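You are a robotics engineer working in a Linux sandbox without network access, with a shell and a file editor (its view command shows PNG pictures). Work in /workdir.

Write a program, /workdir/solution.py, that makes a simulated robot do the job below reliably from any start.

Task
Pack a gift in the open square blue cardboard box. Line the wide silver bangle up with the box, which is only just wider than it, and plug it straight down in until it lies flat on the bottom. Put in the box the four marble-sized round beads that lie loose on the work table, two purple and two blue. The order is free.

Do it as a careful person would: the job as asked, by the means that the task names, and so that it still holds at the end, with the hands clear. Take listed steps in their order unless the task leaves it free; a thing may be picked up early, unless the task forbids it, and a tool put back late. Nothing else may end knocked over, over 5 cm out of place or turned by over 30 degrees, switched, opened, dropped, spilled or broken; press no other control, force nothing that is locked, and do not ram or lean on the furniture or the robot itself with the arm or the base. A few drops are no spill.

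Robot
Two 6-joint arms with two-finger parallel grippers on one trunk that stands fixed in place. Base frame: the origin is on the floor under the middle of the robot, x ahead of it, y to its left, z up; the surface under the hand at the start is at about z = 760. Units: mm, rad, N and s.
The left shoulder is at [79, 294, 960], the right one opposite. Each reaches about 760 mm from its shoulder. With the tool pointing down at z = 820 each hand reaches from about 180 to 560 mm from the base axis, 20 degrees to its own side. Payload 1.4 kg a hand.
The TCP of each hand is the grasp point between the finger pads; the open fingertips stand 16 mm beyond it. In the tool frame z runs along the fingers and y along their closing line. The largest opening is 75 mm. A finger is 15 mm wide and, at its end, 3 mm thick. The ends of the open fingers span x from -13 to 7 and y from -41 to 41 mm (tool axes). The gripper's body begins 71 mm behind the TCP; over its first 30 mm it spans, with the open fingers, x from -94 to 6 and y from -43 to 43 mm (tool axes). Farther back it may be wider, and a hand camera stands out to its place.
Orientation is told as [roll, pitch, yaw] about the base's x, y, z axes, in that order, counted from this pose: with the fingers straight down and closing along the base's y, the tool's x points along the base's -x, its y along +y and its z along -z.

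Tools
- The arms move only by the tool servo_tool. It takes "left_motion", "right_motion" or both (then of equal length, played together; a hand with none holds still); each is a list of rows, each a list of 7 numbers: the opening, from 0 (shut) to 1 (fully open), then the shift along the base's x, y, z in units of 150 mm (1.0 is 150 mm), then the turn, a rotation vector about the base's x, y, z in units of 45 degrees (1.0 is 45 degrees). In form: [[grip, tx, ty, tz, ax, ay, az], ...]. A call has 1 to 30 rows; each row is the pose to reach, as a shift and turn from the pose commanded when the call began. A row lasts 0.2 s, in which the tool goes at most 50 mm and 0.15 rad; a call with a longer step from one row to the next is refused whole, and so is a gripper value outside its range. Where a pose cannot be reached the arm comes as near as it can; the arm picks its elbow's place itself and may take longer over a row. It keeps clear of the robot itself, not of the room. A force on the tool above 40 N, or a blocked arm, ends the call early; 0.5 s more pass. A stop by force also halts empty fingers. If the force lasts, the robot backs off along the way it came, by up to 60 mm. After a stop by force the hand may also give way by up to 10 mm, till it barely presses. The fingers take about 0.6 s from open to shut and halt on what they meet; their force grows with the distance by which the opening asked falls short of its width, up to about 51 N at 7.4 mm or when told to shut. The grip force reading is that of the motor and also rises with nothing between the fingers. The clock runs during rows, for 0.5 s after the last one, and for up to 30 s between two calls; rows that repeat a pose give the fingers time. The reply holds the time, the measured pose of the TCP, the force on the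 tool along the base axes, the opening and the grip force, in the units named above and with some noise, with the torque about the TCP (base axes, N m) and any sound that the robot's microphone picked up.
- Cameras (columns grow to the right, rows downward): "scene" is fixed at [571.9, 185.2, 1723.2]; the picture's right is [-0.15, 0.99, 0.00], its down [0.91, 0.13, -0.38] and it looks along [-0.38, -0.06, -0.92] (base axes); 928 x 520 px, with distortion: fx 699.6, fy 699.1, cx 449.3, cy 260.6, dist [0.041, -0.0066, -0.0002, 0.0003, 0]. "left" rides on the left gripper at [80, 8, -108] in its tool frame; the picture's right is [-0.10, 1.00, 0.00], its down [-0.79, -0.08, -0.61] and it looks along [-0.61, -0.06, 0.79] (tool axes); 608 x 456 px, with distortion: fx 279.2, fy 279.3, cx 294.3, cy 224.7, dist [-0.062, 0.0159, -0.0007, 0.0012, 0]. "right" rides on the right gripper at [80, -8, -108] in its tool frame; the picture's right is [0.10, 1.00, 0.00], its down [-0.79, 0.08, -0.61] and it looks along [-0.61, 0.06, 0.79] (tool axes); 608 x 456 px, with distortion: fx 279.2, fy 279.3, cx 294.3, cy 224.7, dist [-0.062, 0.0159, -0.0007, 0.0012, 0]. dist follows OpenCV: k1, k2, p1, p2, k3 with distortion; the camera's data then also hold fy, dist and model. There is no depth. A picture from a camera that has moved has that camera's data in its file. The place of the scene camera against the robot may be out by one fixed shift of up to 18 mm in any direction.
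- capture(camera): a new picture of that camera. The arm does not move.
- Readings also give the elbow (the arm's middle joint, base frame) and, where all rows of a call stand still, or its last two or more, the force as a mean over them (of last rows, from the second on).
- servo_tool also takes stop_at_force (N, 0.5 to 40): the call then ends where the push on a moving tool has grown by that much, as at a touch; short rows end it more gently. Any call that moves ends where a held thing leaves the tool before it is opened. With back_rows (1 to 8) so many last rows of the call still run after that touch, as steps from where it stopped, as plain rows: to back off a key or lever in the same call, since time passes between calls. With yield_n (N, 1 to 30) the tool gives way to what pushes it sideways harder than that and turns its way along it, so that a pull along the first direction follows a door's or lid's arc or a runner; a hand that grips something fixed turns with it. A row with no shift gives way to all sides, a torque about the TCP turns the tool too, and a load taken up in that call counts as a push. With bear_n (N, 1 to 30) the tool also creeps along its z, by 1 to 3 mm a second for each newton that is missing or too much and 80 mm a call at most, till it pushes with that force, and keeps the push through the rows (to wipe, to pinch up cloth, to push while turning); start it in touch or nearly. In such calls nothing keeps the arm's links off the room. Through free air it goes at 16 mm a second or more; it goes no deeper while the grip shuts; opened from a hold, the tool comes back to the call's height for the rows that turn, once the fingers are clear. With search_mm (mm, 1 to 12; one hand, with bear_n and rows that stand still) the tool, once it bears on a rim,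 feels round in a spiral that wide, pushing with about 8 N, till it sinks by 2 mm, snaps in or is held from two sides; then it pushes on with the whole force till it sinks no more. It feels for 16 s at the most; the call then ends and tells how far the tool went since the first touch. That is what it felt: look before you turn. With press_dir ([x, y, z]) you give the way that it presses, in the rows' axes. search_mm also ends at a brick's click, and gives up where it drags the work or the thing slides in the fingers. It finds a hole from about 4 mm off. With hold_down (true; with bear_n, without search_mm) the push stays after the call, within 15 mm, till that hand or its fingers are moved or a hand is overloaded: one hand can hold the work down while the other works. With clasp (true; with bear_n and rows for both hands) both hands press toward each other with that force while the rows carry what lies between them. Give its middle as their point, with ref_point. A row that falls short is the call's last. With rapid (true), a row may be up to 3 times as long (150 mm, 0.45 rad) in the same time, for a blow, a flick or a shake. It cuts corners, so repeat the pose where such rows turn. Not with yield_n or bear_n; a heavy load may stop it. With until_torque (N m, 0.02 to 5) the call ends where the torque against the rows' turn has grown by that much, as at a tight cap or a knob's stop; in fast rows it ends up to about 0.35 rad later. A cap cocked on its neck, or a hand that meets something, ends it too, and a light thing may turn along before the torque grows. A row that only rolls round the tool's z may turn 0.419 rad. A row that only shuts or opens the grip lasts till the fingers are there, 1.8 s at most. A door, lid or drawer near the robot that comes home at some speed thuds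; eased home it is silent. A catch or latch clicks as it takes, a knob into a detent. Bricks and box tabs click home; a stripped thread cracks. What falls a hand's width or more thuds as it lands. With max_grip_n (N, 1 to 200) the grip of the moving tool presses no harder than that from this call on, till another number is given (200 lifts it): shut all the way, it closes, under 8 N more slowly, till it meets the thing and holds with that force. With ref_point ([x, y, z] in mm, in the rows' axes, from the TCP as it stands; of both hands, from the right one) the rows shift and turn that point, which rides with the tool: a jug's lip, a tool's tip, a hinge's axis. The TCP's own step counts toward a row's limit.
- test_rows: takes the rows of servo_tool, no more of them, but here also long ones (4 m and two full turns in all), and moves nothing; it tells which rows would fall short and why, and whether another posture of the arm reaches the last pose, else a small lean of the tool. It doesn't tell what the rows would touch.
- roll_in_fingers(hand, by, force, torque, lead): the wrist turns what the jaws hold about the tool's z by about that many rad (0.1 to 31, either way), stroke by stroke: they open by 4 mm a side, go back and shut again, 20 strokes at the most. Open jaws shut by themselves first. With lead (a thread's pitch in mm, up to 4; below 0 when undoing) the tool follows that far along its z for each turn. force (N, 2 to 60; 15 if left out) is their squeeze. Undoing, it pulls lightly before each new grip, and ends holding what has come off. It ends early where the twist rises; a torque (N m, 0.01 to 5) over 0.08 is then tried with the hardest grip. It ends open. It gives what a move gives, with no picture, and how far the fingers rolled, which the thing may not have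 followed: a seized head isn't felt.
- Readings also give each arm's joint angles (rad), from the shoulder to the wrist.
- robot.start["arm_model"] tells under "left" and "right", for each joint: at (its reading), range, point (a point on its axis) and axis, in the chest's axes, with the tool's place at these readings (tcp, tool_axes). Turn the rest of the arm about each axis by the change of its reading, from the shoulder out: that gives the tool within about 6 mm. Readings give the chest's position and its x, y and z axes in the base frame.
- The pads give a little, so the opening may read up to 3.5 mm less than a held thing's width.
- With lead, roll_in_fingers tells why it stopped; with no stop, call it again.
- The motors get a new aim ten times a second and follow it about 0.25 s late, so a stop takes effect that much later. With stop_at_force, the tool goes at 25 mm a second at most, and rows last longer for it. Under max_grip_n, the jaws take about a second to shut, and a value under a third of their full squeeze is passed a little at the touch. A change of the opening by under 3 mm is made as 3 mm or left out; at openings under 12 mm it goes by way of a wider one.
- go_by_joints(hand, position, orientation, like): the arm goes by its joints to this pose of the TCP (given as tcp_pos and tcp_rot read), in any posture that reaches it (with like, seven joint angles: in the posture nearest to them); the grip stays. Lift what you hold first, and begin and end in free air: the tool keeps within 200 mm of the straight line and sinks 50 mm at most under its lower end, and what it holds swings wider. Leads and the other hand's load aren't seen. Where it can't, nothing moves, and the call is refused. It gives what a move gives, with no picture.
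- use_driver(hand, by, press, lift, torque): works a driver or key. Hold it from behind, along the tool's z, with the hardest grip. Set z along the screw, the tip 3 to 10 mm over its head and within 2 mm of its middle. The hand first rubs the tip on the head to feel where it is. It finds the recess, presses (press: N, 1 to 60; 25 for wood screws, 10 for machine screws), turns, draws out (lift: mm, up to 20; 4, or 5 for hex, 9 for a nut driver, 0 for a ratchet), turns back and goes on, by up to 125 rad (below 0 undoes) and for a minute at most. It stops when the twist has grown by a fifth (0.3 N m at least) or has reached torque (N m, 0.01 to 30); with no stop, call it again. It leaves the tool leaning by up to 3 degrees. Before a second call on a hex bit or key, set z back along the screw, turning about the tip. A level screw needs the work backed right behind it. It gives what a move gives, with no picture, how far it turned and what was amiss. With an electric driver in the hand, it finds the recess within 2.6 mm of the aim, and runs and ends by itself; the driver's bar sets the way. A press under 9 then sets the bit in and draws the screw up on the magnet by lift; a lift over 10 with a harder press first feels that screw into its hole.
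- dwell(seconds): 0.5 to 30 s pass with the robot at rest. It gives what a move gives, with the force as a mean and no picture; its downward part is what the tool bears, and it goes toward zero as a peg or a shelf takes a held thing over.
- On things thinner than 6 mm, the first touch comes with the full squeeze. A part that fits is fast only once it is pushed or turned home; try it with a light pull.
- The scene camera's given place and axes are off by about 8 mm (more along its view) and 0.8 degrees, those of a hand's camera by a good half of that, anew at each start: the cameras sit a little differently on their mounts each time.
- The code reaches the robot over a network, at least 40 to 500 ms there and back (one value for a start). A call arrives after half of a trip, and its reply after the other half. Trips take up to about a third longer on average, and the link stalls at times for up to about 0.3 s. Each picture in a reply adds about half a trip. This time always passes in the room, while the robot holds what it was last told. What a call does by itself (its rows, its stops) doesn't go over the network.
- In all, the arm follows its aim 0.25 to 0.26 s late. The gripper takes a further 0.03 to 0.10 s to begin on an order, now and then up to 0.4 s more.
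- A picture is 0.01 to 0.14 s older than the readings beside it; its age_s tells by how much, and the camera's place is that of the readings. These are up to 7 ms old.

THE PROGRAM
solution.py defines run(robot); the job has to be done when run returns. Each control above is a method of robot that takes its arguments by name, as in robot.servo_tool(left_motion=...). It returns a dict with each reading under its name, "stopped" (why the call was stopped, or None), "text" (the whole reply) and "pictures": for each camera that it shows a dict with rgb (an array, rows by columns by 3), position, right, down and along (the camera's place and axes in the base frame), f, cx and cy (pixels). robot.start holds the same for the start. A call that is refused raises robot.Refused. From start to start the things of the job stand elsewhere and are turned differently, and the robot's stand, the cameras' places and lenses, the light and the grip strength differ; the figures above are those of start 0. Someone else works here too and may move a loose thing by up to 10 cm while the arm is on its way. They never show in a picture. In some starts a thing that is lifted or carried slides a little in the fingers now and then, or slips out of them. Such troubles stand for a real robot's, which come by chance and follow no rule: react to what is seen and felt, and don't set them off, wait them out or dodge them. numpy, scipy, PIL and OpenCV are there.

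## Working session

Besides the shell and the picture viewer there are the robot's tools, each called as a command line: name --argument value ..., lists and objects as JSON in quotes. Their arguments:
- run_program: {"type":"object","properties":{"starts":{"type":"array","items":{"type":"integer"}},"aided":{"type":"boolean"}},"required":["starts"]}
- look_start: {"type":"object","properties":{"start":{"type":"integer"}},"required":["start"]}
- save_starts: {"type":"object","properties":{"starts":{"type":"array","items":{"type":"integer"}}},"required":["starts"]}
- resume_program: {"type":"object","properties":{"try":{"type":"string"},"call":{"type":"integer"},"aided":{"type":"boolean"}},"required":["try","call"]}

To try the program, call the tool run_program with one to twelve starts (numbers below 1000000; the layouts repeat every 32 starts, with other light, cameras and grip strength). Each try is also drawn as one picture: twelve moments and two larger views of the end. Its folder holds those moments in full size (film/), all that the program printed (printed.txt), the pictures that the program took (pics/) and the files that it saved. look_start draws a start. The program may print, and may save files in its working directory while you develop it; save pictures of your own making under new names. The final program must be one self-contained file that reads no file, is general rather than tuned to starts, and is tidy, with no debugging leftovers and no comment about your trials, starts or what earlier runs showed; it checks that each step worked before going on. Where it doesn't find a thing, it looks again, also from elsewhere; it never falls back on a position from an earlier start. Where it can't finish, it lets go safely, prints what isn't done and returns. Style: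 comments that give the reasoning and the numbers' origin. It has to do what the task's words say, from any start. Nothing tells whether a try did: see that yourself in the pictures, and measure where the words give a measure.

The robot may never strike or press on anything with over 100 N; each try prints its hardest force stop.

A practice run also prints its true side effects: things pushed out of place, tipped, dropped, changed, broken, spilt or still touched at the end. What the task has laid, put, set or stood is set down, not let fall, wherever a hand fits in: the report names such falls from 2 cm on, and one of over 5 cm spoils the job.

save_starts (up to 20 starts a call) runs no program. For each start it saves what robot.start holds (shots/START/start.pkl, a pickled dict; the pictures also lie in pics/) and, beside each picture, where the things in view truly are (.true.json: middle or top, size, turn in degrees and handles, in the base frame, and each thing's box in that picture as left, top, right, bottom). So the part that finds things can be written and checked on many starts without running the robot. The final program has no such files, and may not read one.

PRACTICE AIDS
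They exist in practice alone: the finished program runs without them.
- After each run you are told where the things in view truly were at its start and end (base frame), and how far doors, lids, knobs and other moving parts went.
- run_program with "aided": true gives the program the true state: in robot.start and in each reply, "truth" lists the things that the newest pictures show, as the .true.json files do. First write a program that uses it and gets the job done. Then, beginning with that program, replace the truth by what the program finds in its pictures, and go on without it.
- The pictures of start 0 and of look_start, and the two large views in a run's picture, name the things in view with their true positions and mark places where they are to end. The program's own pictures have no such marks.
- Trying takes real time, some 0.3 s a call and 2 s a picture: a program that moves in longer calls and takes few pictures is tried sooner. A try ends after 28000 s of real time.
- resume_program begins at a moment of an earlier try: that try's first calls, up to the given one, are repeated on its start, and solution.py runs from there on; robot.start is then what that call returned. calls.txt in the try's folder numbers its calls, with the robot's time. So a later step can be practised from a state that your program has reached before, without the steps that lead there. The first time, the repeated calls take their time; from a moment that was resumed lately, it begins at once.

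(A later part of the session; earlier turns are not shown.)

```bash
cd /workdir/dev; cat mk.sh; wc -l p1_head.py p2_vision.py p3_arm.py p4_job.py trace.py; cat p1_head.py; cat p3_arm.py
```

```text
#!/bin/bash
cd /workdir/dev
if [ "$1" = final ]; then cat p1_head.py p2_vision.py p3_arm.py p4_job.py > ../solution.py; else cat p1_head.py p2_vision.py p3_arm.py p4_job.py $1 trace.py > ../solution.py; fi
python3 -m py_compile ../solution.py && wc -l ../solution.py; python3 -m pyflakes ../solution.py 2>/dev/null | head
   68 p1_head.py
  455 p2_vision.py
  273 p3_arm.py
  641 p4_job.py
   87 trace.py
 1524 total
"""Pack the gift box: plug the bangle in, then set the four beads down inside it.

The arms' readings are off by millimetres and degrees, so they only bring a hand near a thing.
The last stretch is steered by that hand's own camera, which sees the thing and the fingertips
together.  Units are mm, rad and N; "base" and "tool" are the frames of the robot's description.
"""
from collections import namedtuple

import cv2
import numpy as np
from scipy.ndimage import gaussian_filter1d, map_coordinates
from scipy.optimize import least_squares
from scipy.spatial.transform import Rotation

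# The things' sizes.
TABLE_Z = 760.0
BOX_HALF, BOX_HEIGHT, BOX_FLOOR = 39.7, 26.0, 4.0
BANGLE_OUTER, BANGLE_INNER, BANGLE_HEIGHT = 35.5, 32.5, 18.0
BANGLE_RIM = 33.0            # radius of the glinting line along its top
BEAD_RADIUS = 8.0
BEAD_COUNT = 4

# The gripper, in tool axes.  A finger is a right triangle: its edge on the camera's side runs
# straight along z, and the corner at the end of that edge is what the camera sees as the tip.
OPENING = 75.0
TIP_X, TIP_Z, TIP_WIDTH, TIP_THICKNESS = 7.0, 16.0, 11.6, 3.0
FINGER_FLARE = 0.87          # how much wider a finger gets for each mm from its tip
TOOL_DOWN = np.diag([-1.0, 1.0, -1.0])

# Where loose things are looked for: all that the arms reach over the table.
WORK_X, WORK_Y = (200.0, 680.0), (-600.0, 600.0)

UP = np.array([0.0, 0.0, 1.0])
DEG = np.pi / 180


def turn(vector):
    """Rotation matrix of a rotation vector."""
    return cv2.Rodrigues(np.asarray(vector, float))[0]


def turn_vector(matrix):
    return Rotation.from_matrix(matrix).as_rotvec()


def nearest_rotation(matrix):
    """Axes are reported with few decimals; this makes them orthonormal again."""
    u, _, v = np.linalg.svd(np.asarray(matrix, float))
    return u @ v


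def unit(vector):
    return vector / np.linalg.norm(vector, axis=-1, keepdims=True)


def gap(a, b):
    """Distance between two points as seen from above."""
    return float(np.hypot(a[0] - b[0], a[1] - b[1]))


def wrap(angle):
    return (angle + np.pi) % (2 * np.pi) - np.pi


def in_work_area(point):
    return WORK_X[0] < point[0] < WORK_X[1] and WORK_Y[0] < point[1] < WORK_Y[1]




# -------------------------------------------------------------------------------------- arms

class Setback(Exception):
    """A step did not work out; the job goes on from a fresh look at the table."""


class Missing(Exception):
    """A thing is nowhere to be found."""


def hand_axes(heading, tilt):
    """Tool axes whose fingers lean by `tilt` toward `heading`; the closing line is level."""
    return turn(UP * heading) @ turn([0.0, -tilt, 0.0]) @ TOOL_DOWN


def finger_section(width, side, z):
    """Corners of a finger's cross-section at `z` along the tool."""
    thickness = np.interp(z, FINGER_OUTLINE[:5, 2], FINGER_OUTLINE[:5, 1])
    far = TIP_X - TIP_WIDTH - FINGER_FLARE * (TIP_Z - z)
    return np.array([[x, side * (width / 2 + y), z]
                     for x, y in ((TIP_X, 0), (TIP_X, thickness), (far, TIP_THICKNESS), (far, 0))])


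class Chain:
    """An arm's six joints, from the robot's own model of it."""

    def __init__(self, start, side):
        model = start["arm_model"][side]
        chest, frame = np.array(start["chest position"]), nearest_rotation(np.transpose(start["chest axes"]))
        self.used = np.any(model["axis"], axis=1)
        self.rest, self.limits = np.array(model["at"])[self.used], np.array(model["range"])[self.used]
        self.pivots = np.array(model["point"])[self.used] @ frame.T + chest
        self.hinges = unit(np.array(model["axis"])[self.used] @ frame.T)
        self.place = frame @ model["tcp"] + chest
        self.axes = frame @ nearest_rotation(np.transpose(model["tool_axes"]))

    def swing(self, joints):
        """How far the first joint has turned the arm's plane."""
        return turn(self.hinges[0] * (joints[0] - self.rest[0]))

    def forward(self, joints, lean):
        """The tool's place, axes and Jacobian.  `lean` is the turn from its axes as read to its
        true ones.  That comes from the wrist: so it swings with the arm's plane, and it shifts
        the TCP as the hand tilts away from upright."""
        rotation, shift, hinges, pivots = np.eye(3), np.zeros(3), [], []
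        for hinge, pivot, angle in zip(self.hinges, self.pivots, joints - self.rest):
            hinges.append(rotation @ hinge)
            pivots.append(rotation @ pivot + shift)
            rotation = rotation @ turn(hinge * angle)
            shift = pivots[-1] - rotation @ pivot
        place = rotation @ self.place + shift
        change, hand = turn(self.swing(joints) @ lean), place - pivots[3]
        motions = np.stack([np.cross(hinges, place - np.array(pivots)), hinges], 1)
        motions[3:] = motions[3:] @ change.T
        tilted = hand + UP * np.linalg.norm(hand)
        return place + change @ tilted - tilted, change @ rotation @ self.axes, motions.reshape(6, 6).T

    def solve(self, place, axes, lean, joints):
        """The joints for a pose, searched from `joints`, and the miss (1 rad counts as 200 mm)."""
        weights = np.repeat([1.0, 200.0], 3)
        for _ in range(25):
            now_place, now_axes, jacobian = self.forward(joints, lean)
            miss = np.r_[place - now_place, turn_vector(axes @ now_axes.T)] * weights
            if np.abs(miss).max() < 0.02:
                break
            jacobian = jacobian * weights[:, None]
            step = np.linalg.solve(jacobian.T @ jacobian + 25 * np.eye(6), jacobian.T @ miss)
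            joints = np.clip(joints + step * min(1.0, 0.4 / np.abs(step).max()), *self.limits.T)
        return joints, np.abs(miss).max()


AS_READ = np.zeros(3)
# Friction holds each joint until its command is about this far ahead (rad).
DEAD_BAND = np.array([2.5, 11.0, 6.5, 4.5, 3.0, 3.5]) / 1000
# Each joint is a spring toward its command (N mm a rad); the wrist's are very soft.
STIFFNESS = np.array([80.0, 80.0, 80.0, 10.0, 10.0, 10.0]) * 1000
ROW_TIME, ROW_SHIFT, ROW_TURN, MOST_ROWS = 0.2, 150.0, 45 * DEG, 30


class Arm:
    """One arm with its gripper and camera.  Its poses are the readings, turned by `lean`."""

    def __init__(self, robot, side):
        self.robot, self.side = robot, side
        self.chain = Chain(robot.start, side)
        self.lean = AS_READ
        self.levelled = False
        self.table = TABLE_Z                 # the table's height by this arm's readings, where it last looked
        self.table_at_box = TABLE_Z
        self.opening = OPENING               # as asked; `width` is as read
        self.read(robot.start)
        self.command = self.aim = self.joints
        self.picture = picture = robot.start["pictures"][side]
        self.mount = self.nominal_mount = (self.axes.T @ (picture["position"] - self.place),
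                                           self.axes.T @ camera_axes(picture))
        self.mount_fits = []
        self.refine_mount(picture)

    def read(self, reply):
        # The joints are told to 1 mrad, which is 0.5 mm; the TCP's place is told finer.
        joints = np.array(reply[f"{self.side}_joint angles"])[self.chain.used]
        axes = self.chain.forward(joints, AS_READ)[1]
        self.joints = self.chain.solve(np.array(reply[f"{self.side}_tcp_pos"]), axes, AS_READ, joints)[0]
        self.place, self.axes, _ = self.chain.forward(self.joints, self.lean)
        self.width = reply[f"{self.side}_width"]
        self.push = reply[f"{self.side}_force"][2]

    def point(self, in_tool):
        return in_tool @ self.axes.T + self.place

    def bearing(self, place):
        """The direction from the arm's first joint to a place."""
        return np.arctan2(*(place - self.chain.pivots[0])[1::-1])

    def can_reach(self, place, axes):
        """With 0.1 rad to spare in each joint, and the elbow short of its stretched pose."""
        joints = self.chain.rest.copy()
        joints[0] += self.chain.hinges[0, 2] * wrap(self.bearing(place) - self.bearing(self.chain.place))
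        joints, miss = self.chain.solve(place, axes, self.lean, joints)
        low, high = self.chain.limits.T
        return miss < 0.5 and np.all((joints > low + 0.1) & (joints < high - 0.1)) and joints[2] > 0.85

    def is_clear(self, place, axes):
        """Whether the robot itself leaves room for this pose."""
        row = self.row(self.joints, self.chain.solve(place, axes, self.lean, self.joints)[0])
        return f"{self.side} hand would fall short" not in self.robot.test_rows(**{f"{self.side}_motion": [row]})

    def row(self, begin, end):
        (place, axes, _), (new_place, new_axes, _) = (self.chain.forward(q, AS_READ) for q in (begin, end))
        return np.r_[self.opening / OPENING, (new_place - place) / ROW_SHIFT,
                     turn_vector(new_axes @ axes.T) / ROW_TURN].tolist()

    def path(self, place, axes, speed):
        """One pose a row along a straight line, eased in and out over two rows.  The hand's yaw
        counts from the arm's bearing, so that the wrist never takes the way past its end."""
        angles = [Rotation.from_matrix(a @ TOOL_DOWN).as_euler("xyz") for a in (self.axes, axes)]
        for each, where in zip(angles, (self.place, place)):
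            each[2] = wrap(each[2] - self.bearing(where))
        swing = abs(self.bearing(place) - self.bearing(self.place)) + np.linalg.norm(angles[1] - angles[0])
        count = np.ceil(max(np.linalg.norm(place - self.place) / (speed * ROW_TIME), swing / 0.12))
        steps = np.convolve(np.ones(max(int(count), 1)), np.ones(3 if count > 2 else 2))
        for share in np.cumsum(steps) / steps.sum():
            where = self.place + share * (place - self.place)
            between = angles[0] + share * (angles[1] - angles[0]) + UP * self.bearing(where)
            yield where, Rotation.from_euler("xyz", between).as_matrix() @ TOOL_DOWN

    def move(self, place, axes, speed):
        """Moves the TCP on a straight line.  Returns why the robot stopped early, or None."""
        return self.steer([(*pose, 0.0) for pose in self.path(place, axes, speed)])

    def steer(self, course):
        """Follows a course of places, tool axes and forces to bear down with, one a row.

        A joint that turns back first has to cross its dead band, worth up to 10 mm at the hand.
        So each joint's command is led by that band in the way that the joint is to go."""
        joints, lead, commands = self.joints, self.command - self.joints, [self.command]
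        for place, axes, force in course:
            previous, joints = joints, self.chain.solve(place, axes, self.lean, joints)[0]
            lead = np.clip(lead + 12 * (joints - previous), -DEAD_BAND, DEAD_BAND)
            command = joints + lead + self.winding(joints, force)
            step = self.row(commands[-1], command)
            # A row may go 50 mm and 0.15 rad at most.
            parts = 1 + int(max(np.linalg.norm(step[1:4]) * ROW_SHIFT / 47, np.linalg.norm(step[4:]) * ROW_TURN / 0.14))
            commands += list(np.linspace(commands[-1], command, parts + 1)[1:])
        self.aim = joints
        for first in range(1, len(commands), MOST_ROWS):
            stopped = self.follow(commands[first:first + MOST_ROWS])
            if stopped:
                return stopped
        return None

    def winding(self, joints, force):
        """How far to wind up the joints' springs for a plumb force at the TCP.  An aim far below
        would not do: the soft wrist would bend, and the fingers would skid the way they lean."""
        return -force * self.chain.forward(joints, self.lean)[2][2] / STIFFNESS

    def follow(self, commands):
        stopped = self.send([self.row(self.command, command) for command in commands])
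        # After a stop the robot takes the tool's pose as its command.
        self.command = self.joints if stopped else commands[-1]
        return stopped

    def send(self, rows, **options):
        try:
            reply = self.robot.servo_tool(**{f"{self.side}_motion": rows}, **options)
        except self.robot.Refused as refusal:
            raise Setback(f"the {self.side} arm refused a move: {refusal}") from refusal
        self.read(reply)
        return reply["stopped"]

    def go(self, place, axes, speed=180.0, within=5.0):
        """Moves through free air, and on until the readings are `within` mm of the aim."""
        for _ in range(4):
            stopped = self.move(place, axes, speed)
            if stopped:
                raise Setback(f"the {self.side} arm was stopped: {stopped}")
            miss = np.linalg.norm(self.place - place)
            # A miss of a few mm is mostly chance.  A larger one would come again, so more of it is
            # booked as a shift of the command, which the next rows take back.
            self.command = self.command + np.clip(miss / 11, 0.25, 0.8) * (self.joints - self.aim)
            if miss < within:
                return
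        if miss > 12:
            raise Setback(f"the {self.side} arm can't get to {place.round()}")

    def touch_down(self, place, axes):
        """Goes down through `place` until the fingertips rest on something.  Returns its height.

        Friction blurs the force reading, but the arm is soft (under 1 N a mm), so falling short
        of the aim is a sure and gentle sign of a touch."""
        for beyond in (8.0, 16.0, 24.0):
            self.move(place - UP * beyond, axes, 40.0)
            if self.place[2] > place[2] - beyond + 4.5:
                self.follow([self.joints])
                return self.point(np.array([TIP_X, 0.0, TIP_Z]))[2]
        raise Setback(f"the {self.side} hand doesn't meet the table")

    def press(self, depth, axes, force):
        """Pushes straight down for `depth` until `force` is read, and eases off again."""
        end = self.chain.solve(self.place - UP * depth, axes, self.lean, self.joints)[0]
        wound = force - 3.0
        for rows in (20, 5, 5):
            command = end + self.winding(end, wound)
            if self.follow(list(np.linspace(self.command, command, rows + 1)[1:]) + [command] * 4) or self.push > force - 2:
                break
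            wound += min(force - self.push, 10.0)
        for rows in (8, 2):
            self.follow(list(np.linspace(self.command, self.joints, rows + 1)[1:]))

    def set_opening(self, opening, **options):
        if opening != self.opening:
            self.opening = opening
            self.send([[opening / OPENING] + [0.0] * 6], **options)

    def refine_mount(self, picture):
        """Wide open fingers are the best ruler for the camera's mount; the median of a few
        pictures keeps a dark background in one of them from spoiling it."""
        place, axes = self.nominal_mount
        if self.width > OPENING - 2 and len(self.mount_fits) < 5:
            new_place, new_axes, seen = fit_mount(picture, self.width, place, axes)
            if seen > 0.5:
                self.mount_fits.append(np.r_[new_place - place, turn_vector(new_axes @ axes.T)])
                change = np.median(self.mount_fits, 0)
                self.mount = place + change[:3], turn(change[3:]) @ axes

    def look(self):
        self.picture = self.robot.capture(camera=self.side)["pictures"][self.side]
        self.refine_mount(self.picture)
        return self.view()

    def view(self):
        """The last picture, with the fingers and the gripper's body marked as covering it."""
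        view = View(self.picture, self.point(self.mount[0]), self.axes @ self.mount[1], self.table)
        for side in (-1, 1):
            for ends in ((16, 3), (3, -11), (-11, -38), (-38, -60)):
                view.cover(self.point(np.vstack([finger_section(self.width, side, z) for z in ends])), 2)
        view.cover(self.point(np.array([[x, y, -71] for x in (-94, 6) for y in (-60, 60)])), 4)
        return view

    def level_by(self, box):
        """The box stands flat, so whatever lean it shows is the error of this arm's readings.
        Takes that out, and returns the box as the arm now sees it."""
        place, axes = self.place, self.axes
        self.lean = self.lean + self.chain.swing(self.joints).T @ np.cross(box.axes[:, 2], UP)
        self.place, self.axes, _ = self.chain.forward(self.joints, self.lean)
        change = self.axes @ axes.T
        box = Box(self.place + change @ (box.place - place), change @ box.axes, box.seen)
        self.table = self.table_at_box = box.place[2]
        self.levelled = True
        return box
```

```bash
cd /workdir/dev; cat p4_job.py | head -420
```

```text
# --------------------------------------------------------------------------------------- job

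HOVER = 55.0                 # over a thing for the first look: safe even if the readings are 20 mm off
CARRY = 45.0                 # a carried thing's underside: over the box's walls, but too low for a hard fall
PARK = np.array([240.0, 515.0, 950.0])       # the left hand's; out of the scene camera's way
MOVED_AT_MOST = 140.0        # someone may move a thing by 100 mm, and the cameras may disagree by 40
# A lean of 10 to 15 degrees puts the fingertips right under the soft wrist joint, and suits the
# fingers' shape and the camera; more of it lengthens the reach.
TILTS = np.array([10, 15, 5, 20, 0, 25, 30, 35]) * DEG
SWERVES = np.array([0, 25, -25, 50, -50, 75, -75, 100, -100]) * DEG
BEAD_OPENING, INSIDE_OPENING = 34.0, 26.0
GRIP_DEPTH = 12.0            # how far the tips reach into the bangle
DIP = 14 * DEG               # lowers the bangle's leading edge by 6 mm where it meets a corner's walls
PLUG_FORCE = 32.0            # push fits take up to 25 N, and friction adds some to the reading

# What a hand holds: its kind, a bead's middle or that of the bangle's top, the bangle's axis (both
# in tool axes), and the opening that it was gripped at.
Load = namedtuple("Load", "kind point axis width")


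def tilt_of(axes):
    return np.arccos(np.clip(-axes[2, 2], -1, 1))


def level(vector):
    return unit(vector * [1, 1, 0])


def pinch_point(axes, x, depth):
    """The point between the fingers, at `x` in tool axes, that is `depth` over their tips."""
    return np.array([x, 0.0, TIP_Z + (depth + (TIP_X - x) * axes[2, 0]) / axes[2, 2]])


def bead_pinch(axes):
    """Where a bead's middle is to be when the tips rest on the table."""
    return pinch_point(axes, 0.0, BEAD_RADIUS)


def bangle_pinch(axes):
    """Where the middle of the bangle's top is to be, so that both edges of each finger's back
    meet its wall.  That follows from the fingers' shape: x = -2.5 upright, +0.5 at 25 degrees."""
    return pinch_point(axes, -2.5 + 3.0 * tilt_of(axes) / (25 * DEG), GRIP_DEPTH)


def finger_points(width):
    """Points on the edges of the fingers' last 40 mm, in tool axes."""
    return np.vstack([finger_section(width, side, z) for side in (-1, 1) for z in range(16, -25, -4)])


def stances(arm, place, tilts=TILTS, swerves=SWERVES):
    """Tool axes, best first, with which an arm can work at a place on the table and over it."""
    for swerve in swerves:
        for tilt in tilts:
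            axes = hand_axes(arm.bearing(place) + swerve, tilt)
            if all(arm.can_reach(np.r_[place[:2], TABLE_Z + height], axes) for height in (75, 10)):
                yield axes


class Job:
    """Keeps a rough map of the things and does one step at a time, each from a fresh look."""

    def __init__(self, robot):
        self.robot = robot
        self.arms = [Arm(robot, "left"), Arm(robot, "right")]
        self.arm = None                      # the arm at work; the map is as that arm sees things
        self.load = None
        self.origin = None                   # where it was taken, and with which tool axes
        self.box, self.bangle, self.beads = None, None, []
        self.scene = None                    # the last survey's picture, until something goes wrong
        self.seated = False
        self.packed = 0

    # ---- finding things

    def survey(self):
        self.park()
        self.scene = View(self.robot.capture(camera="scene")["pictures"]["scene"])
        self.box = find_box(self.scene, DEG, 10.0, least_seen=0.5)
        if self.box is None:
            self.sweep(self.notes_box, "the box")
        if not self.seated:
            self.notes_bangle(self.scene, 0.45, np.inf)
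        self.notes_beads(self.scene)

    def in_box(self, place, margin=0.0):
        return np.abs((place - self.box.place) @ self.box.axes)[:2].max() < BOX_HALF + margin

    def notes_box(self, view):
        self.box = find_box(view, 4 * DEG, 15.0, 0.5)
        return self.box is not None

    def notes_bangle(self, view, least_score=0.38, within=350.0):
        ring = find_bangle(view, least_score, view.place, within)
        self.bangle = ring.place if ring and not self.in_box(ring.place) else None
        return self.bangle is not None

    def notes_beads(self, view):
        self.beads = [bead for bead in find_beads(view) if not self.in_box(bead)]
        return bool(self.beads)

    def sweep(self, notes, name):
        """Looks over the table with the hands' cameras until `notes(view)` finds its thing."""
        for arm, outward in zip(self.arms, (1, -1)):
            self.park(but=arm)
            self.rise(arm, HOVER + BEAD_RADIUS)
            for radius, bearing in ((400, 40), (400, 12), (400, -16), (400, -44), (260, -44), (260, 0), (260, 40)):
                axes = hand_axes(outward * bearing * DEG, 0.0)
                place = np.r_[arm.chain.pivots[0, :2] - radius * axes[:2, 0], TABLE_Z + 150]
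                if arm.is_clear(place, axes):
                    arm.go(place, axes, within=12.0)
                    if notes(arm.look()):
                        return
        raise Missing(f"{name} can't be found")

    def see_box(self, view):
        """Measures the box in a picture of the working hand, and levels that arm by it.
        Half of its outline has to do, as the bangle may hide the rest."""
        arm = self.arm
        spread = (1.5 if arm.levelled else 5.0) * DEG
        expected = np.r_[self.box.place[:2], arm.table_at_box]
        box = (arm.levelled and fit_box(view, expected, self.box.axes, spread, 6.0)) or find_box(view, spread, 15.0, 0.55)
        if box is None or np.arccos(box.axes[2, 2]) > 3 * spread:
            return False
        self.box = arm.level_by(box)
        return True

    def look_at_box(self):
        """From 90 mm up with open fingers; from farther back if the box is out of reach."""
        arm = self.arm
        self.rise(arm, HOVER + BEAD_RADIUS)
        arm.set_opening(OPENING)
        back = level(arm.chain.pivots[0] - self.box.place)
        for distance, height in ((0, 90), (40, 90), (80, 110), (120, 130), (170, 130)):
            place = self.box.place + back * distance + UP * height
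            poses = (hand_axes(arm.bearing(place), tilt) for tilt in TILTS[:6])
            axes = next((axes for axes in poses if arm.can_reach(place, axes)), None)
            if axes is not None:
                arm.go(place, axes)
                if self.see_box(arm.look()):
                    return arm.view()
        raise Setback(f"the {arm.side} hand doesn't see the box")

    def look_into_box(self):
        """With the arm at work, or else the nearer one."""
        if self.arm is None:
            return self.take_over(min(self.arms, key=lambda arm: gap(arm.chain.pivots[0], self.box.place)))
        return self.look_at_box()

    # ---- moving about

    def rise(self, arm, height):
        if arm.place[2] < arm.table + height - 5:
            arm.go(np.r_[arm.place[:2], arm.table + height], arm.axes, 80.0, 6.0)

    def park(self, but=None):
        self.arm = None
        for arm, outward in zip(self.arms, (1, -1)):
            place = PARK * [1, outward, 1]
            if arm is not but and gap(arm.place, place) > 30:
                self.rise(arm, HOVER + BEAD_RADIUS)
                arm.go(place, hand_axes(outward * 50 * DEG, 0.0), within=12.0)

    def take_over(self, arm):
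        """Brings an arm to work, and shifts the map by how differently it sees the box."""
        self.park(but=arm)
        self.arm, before = arm, self.box.place
        if not arm.levelled:
            self.look_at_box()
        view = self.look_at_box()
        if gap(before, self.box.place) < 45:
            for place in self.beads + ([] if self.bangle is None else [self.bangle]):
                place += self.box.place - before
        return view

    def room(self, points, but=None):
        """The least distance from these points to the box and the loose beads, but for one."""
        half = np.array([BOX_HALF, BOX_HALF, BOX_HEIGHT / 2])
        outside = np.abs((points - self.box.place) @ self.box.axes - UP * half[2]) - half
        distances = [np.linalg.norm(np.maximum(outside, 0), axis=1) + np.minimum(outside.max(1), 0)]
        distances += [np.linalg.norm(points - bead, axis=1) - BEAD_RADIUS for bead in self.beads if bead is not but]
        return np.min(distances)

    def stance_at(self, arm, place, tilts=TILTS):
        """The best way to get fingers and camera to a loose thing, or None."""
        best, most = None, -np.inf
        for axes in stances(arm, place, tilts):
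            camera = arm.mount[0]
            points = np.vstack([finger_points(BEAD_OPENING), np.linspace(camera, bead_pinch(axes), 20)[:-2],
                                camera + 25 * np.vstack([np.eye(3), -np.eye(3)])])
            room = min(self.room((points - bead_pinch(axes)) @ axes.T + place, place), 6.0)
            if room > most and arm.is_clear(place, axes):
                best, most = axes, room
                if room == 6.0:
                    break
        return best

    def stances_in_box(self, arm):
        """Leans of over 25 degrees show too little of the box's inside: they are the last resort."""
        upright = any(next(stances(each, self.box.place, TILTS[:6], SWERVES[:1]), None) is not None for each in self.arms)
        return list(stances(arm, self.box.place, TILTS[:6] if upright else TILTS, SWERVES[:1]))

    def plan(self, arms, places, same_tilt):
        """Chooses an arm and a thing.  Returns them, the stance there, and the stance at the box,
        which is None if that arm can only hand the thing on to the other."""
        def effort(option):
            # Up to 500 mm either arm works with ease, and a change of arms isn't worth its time.
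            reach = max(gap(option[0].chain.pivots[0], place) for place in (option[1], self.box.place))
            return max(reach, 500.0), option[0] is not self.arm, reach

        options = sorted(((arm, place) for arm in arms for place in places), key=effort)
        for arm, place in options:
            for at_box in self.stances_in_box(arm)[:None if same_tilt else 1]:
                axes = self.stance_at(arm, place, [tilt_of(at_box)] if same_tilt else TILTS)
                if axes is not None:
                    return arm, place, axes, at_box
        for arm, place in sorted(options, key=lambda option: gap(option[0].chain.pivots[0], option[1])):
            axes = self.stance_at(arm, place)
            if axes is not None:
                return arm, place, axes, None
        raise Setback("neither arm reaches what is left")

    def choose(self, places, same_tilt):
        """Brings the best arm to work, and plans again with what that arm has seen."""
        arm = self.plan(self.arms, places, same_tilt)[0]
        if arm is not self.arm:
            self.take_over(arm)
        return self.plan([arm], places, same_tilt)[1:]

    def free_spot(self):
        """A bare place on the table that both arms reach with ease."""
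        def merit(spot):
            disc = np.vstack([circle(spot, UP, radius, 24) for radius in (0, 20, 40, 55)])
            bare = is_plain(self.scene.sample(self.scene.pixel(disc), self.scene.tint)).mean()
            return min(self.room(disc), 25.0) + 100 * bare - 0.1 * max(gap(spot, arm.chain.pivots[0]) for arm in self.arms)

        return max((np.array([x, y, TABLE_Z]) for x in range(320, 461, 14) for y in range(-140, 141, 14)), key=merit)

    # ---- holding things

    def check_hold(self):
        if abs(self.arm.width - self.load.width) > 7:
            kind, self.load = self.load.kind, None
            raise Setback(f"the {kind} has left the fingers")

    def underside(self, axes):
        """From the TCP to the middle of the load's underside.  The fingers taper, so they spread by
        1 mm for each 2 mm that the bangle slides down them."""
        if self.load.kind == "bead":
            return axes @ self.load.point - UP * BEAD_RADIUS
        slide = 2 * max(self.arm.width - self.load.width - 0.3, 0.0)
        return axes @ (self.load.point - self.load.axis * (BANGLE_HEIGHT + slide))

    def load_place(self):
        return self.arm.place + self.underside(self.arm.axes)

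    def over(self, place, rise, axes):
        """Where the TCP has to be for the load's underside to be `rise` over a place."""
        return place + UP * rise - self.underside(axes)

    def carry(self, place, rise, axes, speed=100.0, within=5.0):
        self.arm.go(self.over(place, rise, axes), axes, speed, within)
        self.check_hold()

    def let_go(self):
        """A bead is let go by 3 mm a side, so that the fingers don't sweep its neighbours off."""
        arm, load, self.load = self.arm, self.load, None
        arm.set_opening(load.width + (7 if load.kind == "bead" else -16))
        self.rise(arm, HOVER + BEAD_RADIUS)

    def put_down(self, spot, axes):
        """Sets the load down on the bare table."""
        spot = np.r_[spot[:2], self.arm.table]
        self.carry(spot, CARRY, axes)
        self.carry(spot, 12.0, axes, 60.0)
        self.arm.touch_down(self.over(spot, 0.0, axes), axes)
        self.let_go()

    def hand_on(self, axes):
        """Puts the load where the other arm can take it."""
        spot = self.free_spot()
        self.put_down(spot, hand_axes(self.arm.bearing(spot), tilt_of(axes)))
        self.scene = None

    # ---- the bangle

    def see_bangle(self, near, within, least_score):
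        ring = find_bangle(self.arm.look(), least_score, near, within)
        if ring is None:
            raise Setback("the bangle isn't where it was seen")
        return ring.place

    def bangle_on_table(self, near):
        """Once the table has been touched its height is known, so one picture places the bangle."""
        start = np.r_[near[:2], self.arm.table + BANGLE_HEIGHT]
        starts = [start + step * level(self.arm.axes[:, 0]) for step in (0, -4, 4)]
        ring = best_rim(self.arm.look(), starts, 0.7 * DEG, (6.0, 6.0, 0.3))
        if ring is None:
            raise Setback("the bangle isn't round the fingers")
        return ring.place

    def spread(self):
        """Grips the bangle from inside, which leaves the gripping faces 44 to 52 mm apart."""
        self.arm.set_opening(OPENING, max_grip_n=200.0)
        if not 40 < self.arm.width < 58:
            self.arm.set_opening(INSIDE_OPENING)
            raise Setback("the fingers didn't catch the bangle")

    def take_bangle(self, axes):
        """Takes it from inside: the box leaves no room for fingers outside it, and a grip on one
        wall alone would push it in askew.  Returns False if it has been moved meanwhile."""
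        arm, pinch = self.arm, bangle_pinch(axes)
        arm.set_opening(OPENING)
        arm.go(self.bangle + UP * HOVER - axes @ pinch, axes)
        before, self.bangle = self.bangle, self.see_bangle(self.bangle, MOVED_AT_MOST, 0.3)
        if gap(before, self.bangle) > 30:
            return False
        arm.table = self.bangle[2] - BANGLE_HEIGHT
        arm.go(self.bangle + UP * 25 - axes @ pinch, axes, 60.0)
        top = self.see_bangle(self.bangle, 25.0, 0.25)
        arm.set_opening(INSIDE_OPENING)
        arm.move(top - axes @ pinch, axes, 60.0)
        arm.table = arm.touch_down(top - UP * (BANGLE_HEIGHT - GRIP_DEPTH) - axes @ pinch, axes)
        top = self.bangle_on_table(top)
        # Tips that rub on the table while they spread would drag the hand aside.
        for _ in range(3):
            arm.go(top - axes @ pinch, axes, 30.0, np.inf)
            top = self.bangle_on_table(top)
            if np.abs((top - arm.point(pinch)) @ arm.axes).max() < 2.5:
                break
        self.spread()
        top = self.bangle_on_table(top - arm.axes[:, 1] * ((top - arm.place) @ arm.axes[:, 1]))
        self.load = Load("bangle", arm.axes.T @ (top - arm.place), arm.axes.T @ UP, arm.width)
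        self.origin, self.bangle = (top, axes), None
        self.carry(top, CARRY - BANGLE_HEIGHT, axes, 60.0)
        return True

    def look_past_bangle(self):
        """A picture in which the held bangle is marked as covering what lies behind it."""
        view, axis = self.arm.look(), self.arm.axes @ self.load.axis
        bottom = circle(self.load_place(), axis, BANGLE_RIM, 24)
        top = bottom + axis * BANGLE_HEIGHT
        for i in range(24):
            view.cover(np.array([top[i], top[i - 1], bottom[i], bottom[i - 1]]), 5)
        return view

    def from_mouth(self):
        """Where the middle of the load's underside is from that of the box's mouth."""
        return self.load_place() - self.box.place - UP * BOX_HEIGHT

    def corner(self, axes):
        """The level way to a corner of the box, and tool axes that dip the bangle toward it.
        A way across the arm is best: mainly its first joint moves then, so the height holds."""
        outward = level(self.box.place - self.arm.chain.pivots[0])
        ways = sorted(level(BOX_CORNERS[:4] @ self.box.axes.T), key=lambda way: abs(way @ outward + 0.01))
        for way in ways:
            dipped = turn(np.cross(UP, way) * DIP) @ axes
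            if self.arm.can_reach(self.over(self.box.place, BOX_HEIGHT + 10, dipped), dipped):
                return way, dipped
        raise Setback("the arm can't dip the bangle into the box")

    def dip(self, way, axes):
        """Lowers the bangle's leading edge into the box, 4 mm short of the corner's walls.  Its
        middle stays 2 mm over the mouth, so it doesn't stick yet."""
        aim, height = -4.0 * way, 20
        for _ in range(8):
            self.carry(self.box.place + aim, BOX_HEIGHT + height, axes, *((100.0, 5.0) if height == 20 else (40.0, np.inf)))
            if not self.see_box(self.look_past_bangle()):
                raise Setback("the box isn't to be seen under the bangle")
            offset = self.from_mouth()
            miss = gap(offset, aim)
            if miss < 3.5 and -1 < offset[2] < 3.5:
                return
            height = 20 if miss > 10 else 12 if miss > 3 or offset[2] > 16 else 2
        raise Setback("the bangle can't be lined up with the box")

    def shove(self, way, axes):
        """Leans the dipped edge against both walls of the corner, so that the light box slides a
        few mm into line.  Returns False if the edge rode over the walls instead."""
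        for _ in range(2):
            before = self.box.place
            self.arm.move(self.over(before + 8.0 * way, BOX_HEIGHT + 2, axes), axes, 20.0)
            self.check_hold()
            # The box may be tipped now, so it must not serve as a level.
            box = fit_box(self.look_past_bangle(), before + 4.0 * way, self.box.axes, 1.5 * DEG, 3.0, 8.0, 0.5)
            if box is None:
                break
            self.box = box
            offset = self.from_mouth()
            print(f"shove moved {(box.place - before) @ way:.1f} along {offset @ way:.1f} across {offset @ np.cross(UP, way):.1f} height {offset[2]:.1f}")
            if offset @ way > 4.5:
                return False
            if (box.place - before) @ way > 2 and abs(offset @ np.cross(UP, way)) < 2.5:
                break
        return True

    def level_off(self, way, dipped, axes):
        """Levels the bangle in the box's mouth, where the fit holds it about 3 mm down.  The arm
        strays by 5 mm on such a turn, so all the while it bears down and leans into the corner."""
        start, swing = self.load_place(), turn_vector(axes @ dipped.T)
        end = np.r_[start[:2], self.box.place[2] + BOX_HEIGHT - 4] + 10.0 * way
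        course = []
        for row in range(1, 23):
            leaning, levelled = min(row / 7, 1.0), np.clip((row - 7) / 13, 0.0, 1.0)
            now = turn(swing * levelled) @ dipped
            course.append((self.over(start + leaning * (end - start), 0.0, now), now, 8.0 * leaning))
        self.arm.steer(course)
        print("level", self.from_mouth().round(1), round(self.from_mouth() @ way, 1), self.arm.push); self.arm.look()

    def plug_bangle(self, axes):
        """The box is about 1 mm a side wider than the bangle, the arm hits a place to 2 or 3 mm,
        and a bangle that lands on the rim sticks there.  So it is lined up by touch, with one
        edge dipped into a corner, and only then levelled and pushed straight down."""
        for _ in range(3):
            way, dipped = self.corner(axes)
            self.dip(way, dipped)
            if self.shove(way, dipped):
                self.level_off(way, dipped, axes)
                self.push_home(axes)
```

```bash
cd /workdir/dev; cat p4_job.py | tail -n +421
```

```text
                return
            self.carry(self.load_place(), 15.0, dipped, 40.0)
        raise Setback("the bangle doesn't find the box's mouth")

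    def push_home(self, axes):
        self.check_hold()
        self.arm.press(self.from_mouth()[2] + BOX_HEIGHT - BOX_FLOOR, axes, PLUG_FORCE)
        self.let_go()

    def bangle_in_box(self, view):
        """The bangle where it is in the box or on it, or None."""
        starts = [self.box.place + UP * (BOX_FLOOR + BANGLE_HEIGHT + step) for step in range(0, 25, 6)]
        ring = best_rim(view, starts, 4 * DEG, (0.7, 0.7, 4.0), on_blue=True)
        return ring if ring and ring.seen > 0.3 else None

    def is_seated(self, ring):
        """The bangle has 1 mm of play, so its height shows no better than to 2 mm."""
        height = ring.place[2] - self.box.place[2] - BANGLE_HEIGHT - BOX_FLOOR
        print(f"seat {height:.1f} lean {np.arccos(ring.axis[2]) / DEG:.1f} seen {ring.seen:.2f}")
        return height < 2.2 and ring.axis[2] > np.cos(3.5 * DEG)

    def press_bangle(self, ring):
        """Takes a bangle that stands too high in the box from inside again, and pushes it home."""
        arm = self.arm
        axes = next(iter(self.stances_in_box(arm)), None)
        if axes is None:
            self.arm = None
            raise Setback(f"the {arm.side} arm doesn't reach the box")
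        place = ring.place - axes @ bangle_pinch(axes)
        arm.set_opening(INSIDE_OPENING)
        arm.go(place + UP * 25, axes, 60.0, 3.0)
        arm.move(place, axes, 40.0)
        self.spread()
        self.load = Load("bangle", arm.axes.T @ (ring.place - arm.place), arm.axes.T @ ring.axis, arm.width)
        self.push_home(axes)

    def bangle_step(self):
        """Does the next thing for the bangle.  Returns True once it lies on the box's bottom."""
        if self.bangle is None:
            ring = self.bangle_in_box(self.look_into_box())
            self.seated = ring is not None and self.is_seated(ring)
            if ring is None:
                self.sweep(self.notes_bangle, "the bangle")
            elif not self.seated:
                self.press_bangle(ring)
            return self.seated
        _, axes, at_box = self.choose([self.bangle], same_tilt=True)
        if self.take_bangle(axes):
            if at_box is None:
                self.hand_on(axes)
            else:
                self.plug_bangle(at_box)
        return False

    # ---- the beads

    def see_bead(self, near, within):
        seen = [bead for bead in find_beads(self.arm.look(), least_seen=0.3) if gap(bead, near) < within and not self.in_box(bead)]
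        if not seen:
            raise Setback("a bead isn't where it was seen")
        return min(seen, key=lambda bead: gap(bead, near))

    def take_bead(self, place, axes):
        """Takes it with the tips on the table.  Returns False if it has been moved meanwhile."""
        arm, pinch = self.arm, bead_pinch(axes)
        arm.set_opening(BEAD_OPENING, max_grip_n=200.0)
        arm.go(place + UP * HOVER - axes @ pinch, axes)
        bead = self.see_bead(place, MOVED_AT_MOST)
        self.beads = [other for other in self.beads if other is not place and gap(other, bead) > 2 * BEAD_RADIUS]
        if gap(bead, place) > 30:
            self.beads.append(bead)
            return False
        arm.go(bead + UP * 24 - axes @ pinch, axes, 60.0)
        bead = self.see_bead(bead, 12.0)
        for _ in range(4):
            arm.move(bead + UP * 8 - axes @ pinch, axes, 60.0)
            arm.table = arm.touch_down(bead - axes @ pinch, axes)
            bead = self.see_bead(bead, 25.0)
            if gap(bead, arm.point(pinch)) < 3.0:
                break
        else:
            raise Setback("the fingers don't get round the bead")
        point = arm.axes.T @ (bead - arm.place) * [1, 0, 1]
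        arm.set_opening(0.0, max_grip_n=20.0)
        # The pads give by up to 3.5 mm.
        if not 11 < arm.width < 19:
            arm.set_opening(BEAD_OPENING)
            raise Setback("the fingers missed the bead")
        self.load, self.origin = Load("bead", point, None, arm.width), (bead, axes)
        self.carry(bead, CARRY - BEAD_RADIUS, axes, 80.0, 6.0)
        return True

    def see_box_under_bead(self):
        view, bead = self.arm.look(), self.arm.point(self.load.point)
        view.cover(circle(bead, unit(bead - view.place), BEAD_RADIUS, 16), 6)
        if not self.see_box(view):
            raise Setback("the box isn't to be seen under the bead")
        return view

    def beads_in_box(self, view):
        view.table = self.box.place[2]
        return [bead for bead in find_beads(view, BOX_FLOOR + BEAD_RADIUS, 0.4)
                if gap(bead, self.box.place) < BANGLE_INNER - BEAD_RADIUS + 3]

    def best_spot(self, others, axes):
        """Where on the box's floor, from its middle, bead and fingers keep clear of the bangle and
        best clear of the other beads; of equal places the outermost, which leaves room for the next."""
        middle = self.box.place + UP * (BOX_FLOOR + BEAD_RADIUS)
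        fingers = (finger_points(self.load.width + 4) - self.load.point) @ axes.T
        low = fingers[fingers[:, 2] < BANGLE_HEIGHT - BEAD_RADIUS + 2]

        def merit(offset):
            wall = BANGLE_INNER - np.linalg.norm((low + offset)[:, :2], axis=1).max()
            room = [min(gap(middle + offset, other) - 2 * BEAD_RADIUS,
                        np.linalg.norm(middle + offset + fingers - other, axis=1).min() - BEAD_RADIUS) for other in others]
            return min(room + [8.0]) + 0.1 * np.linalg.norm(offset) + 3 * min(wall - 3, 0)

        return max((np.array([x, y, 0.0]) for x in range(-16, 17, 2) for y in range(-16, 17, 2)), key=merit)

    def lower_bead(self, axes):
        """Lowers the bead inside the bangle until it touches.  Returns how far over the floor that is."""
        for _ in range(3):
            aimed = self.box.place
            self.carry(aimed, CARRY, axes)
            view = self.see_box_under_bead()
            if gap(aimed, self.box.place) < 15:
                break
        spot = self.best_spot(self.beads_in_box(view), axes)
        for _ in range(3):
            self.carry(self.box.place + spot, BOX_HEIGHT + 4, axes, 60.0)
            self.see_box_under_bead()
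            if gap(self.from_mouth(), spot) < 4:
                break
        self.arm.touch_down(self.over(self.box.place + spot, BOX_FLOOR, axes), axes)
        self.check_hold()
        print(f"bead set at {self.from_mouth().round(1)} for {spot}")
        return self.from_mouth()[2] + BOX_HEIGHT - BOX_FLOOR

    def set_bead(self, axes):
        """Sets the bead down on the box's floor.  Where the others leave no room for the fingers,
        the last try lets it roll off them, which is safe while its middle is within the walls."""
        for highest in (6.0, 6.0, BANGLE_HEIGHT - 4):
            if self.lower_bead(axes) < highest and gap(self.load_place(), self.box.place) < BANGLE_INNER - BEAD_RADIUS:
                self.let_go()
                self.packed += 1
                return
            self.carry(np.r_[self.load_place()[:2], self.box.place[2]], CARRY, axes, 60.0, 8.0)
        raise Setback("the bead doesn't get down to the box's floor")

    def bead_step(self):
        """Does the next thing for the beads.  Returns True once all are in the box."""
        if not self.beads:
            view = self.look_into_box()
            seen = len(self.beads_in_box(view))
            print("seen", seen, "packed", self.packed)
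            if seen >= BEAD_COUNT:
                self.packed = seen
                return True
            if not self.notes_beads(view):
                self.survey()
            if not self.beads:
                self.sweep(self.notes_beads, "a bead")
            return False
        place, axes, at_box = self.choose(self.beads, same_tilt=False)
        if self.take_bead(place, axes):
            if at_box is None:
                self.hand_on(axes)
            else:
                self.set_bead(at_box)
        return False

    # ---- the whole

    def back_off(self):
        """Frees the hand.  What is already down in the box stays there: the box would come along."""
        self.scene = None
        if self.load is None:
            return
        self.check_hold()
        if self.in_box(self.load_place()) and self.from_mouth()[2] < -1:
            self.let_go()
        else:
            self.carry(np.r_[self.load_place()[:2], self.arm.table], CARRY, self.arm.axes, 60.0)
            self.put_down(*self.origin)

    def work(self, step, most):
        """Repeats a step until it reports that its part is done, `most` times at most."""
        for _ in range(most):
            try:
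                if self.load is not None:
                    self.back_off()
                if self.scene is None:
                    self.survey()
                if step():
                    return
            except Missing as missing:
                print(missing)
                return
            except Setback as setback:
                print(setback)
                self.scene = None

    def finish(self):
        for last in (self.back_off, self.park):
            try:
                last()
            except Setback as setback:
                print(setback)
        if not self.seated:
            print("Not done: the bangle isn't seen on the bottom of the box.")
        if self.packed < BEAD_COUNT:
            print(f"Not done: only {self.packed} of the {BEAD_COUNT} beads are in the box.")


def run(robot):
    job = Job(robot)
    # The bangle goes first, as a bead might come to lie under its edge.  With no setback the
    # two parts take up to 5 and 15 steps.
    job.work(job.bangle_step, 12)
    job.work(job.bead_step, 30)
    job.finish()
```

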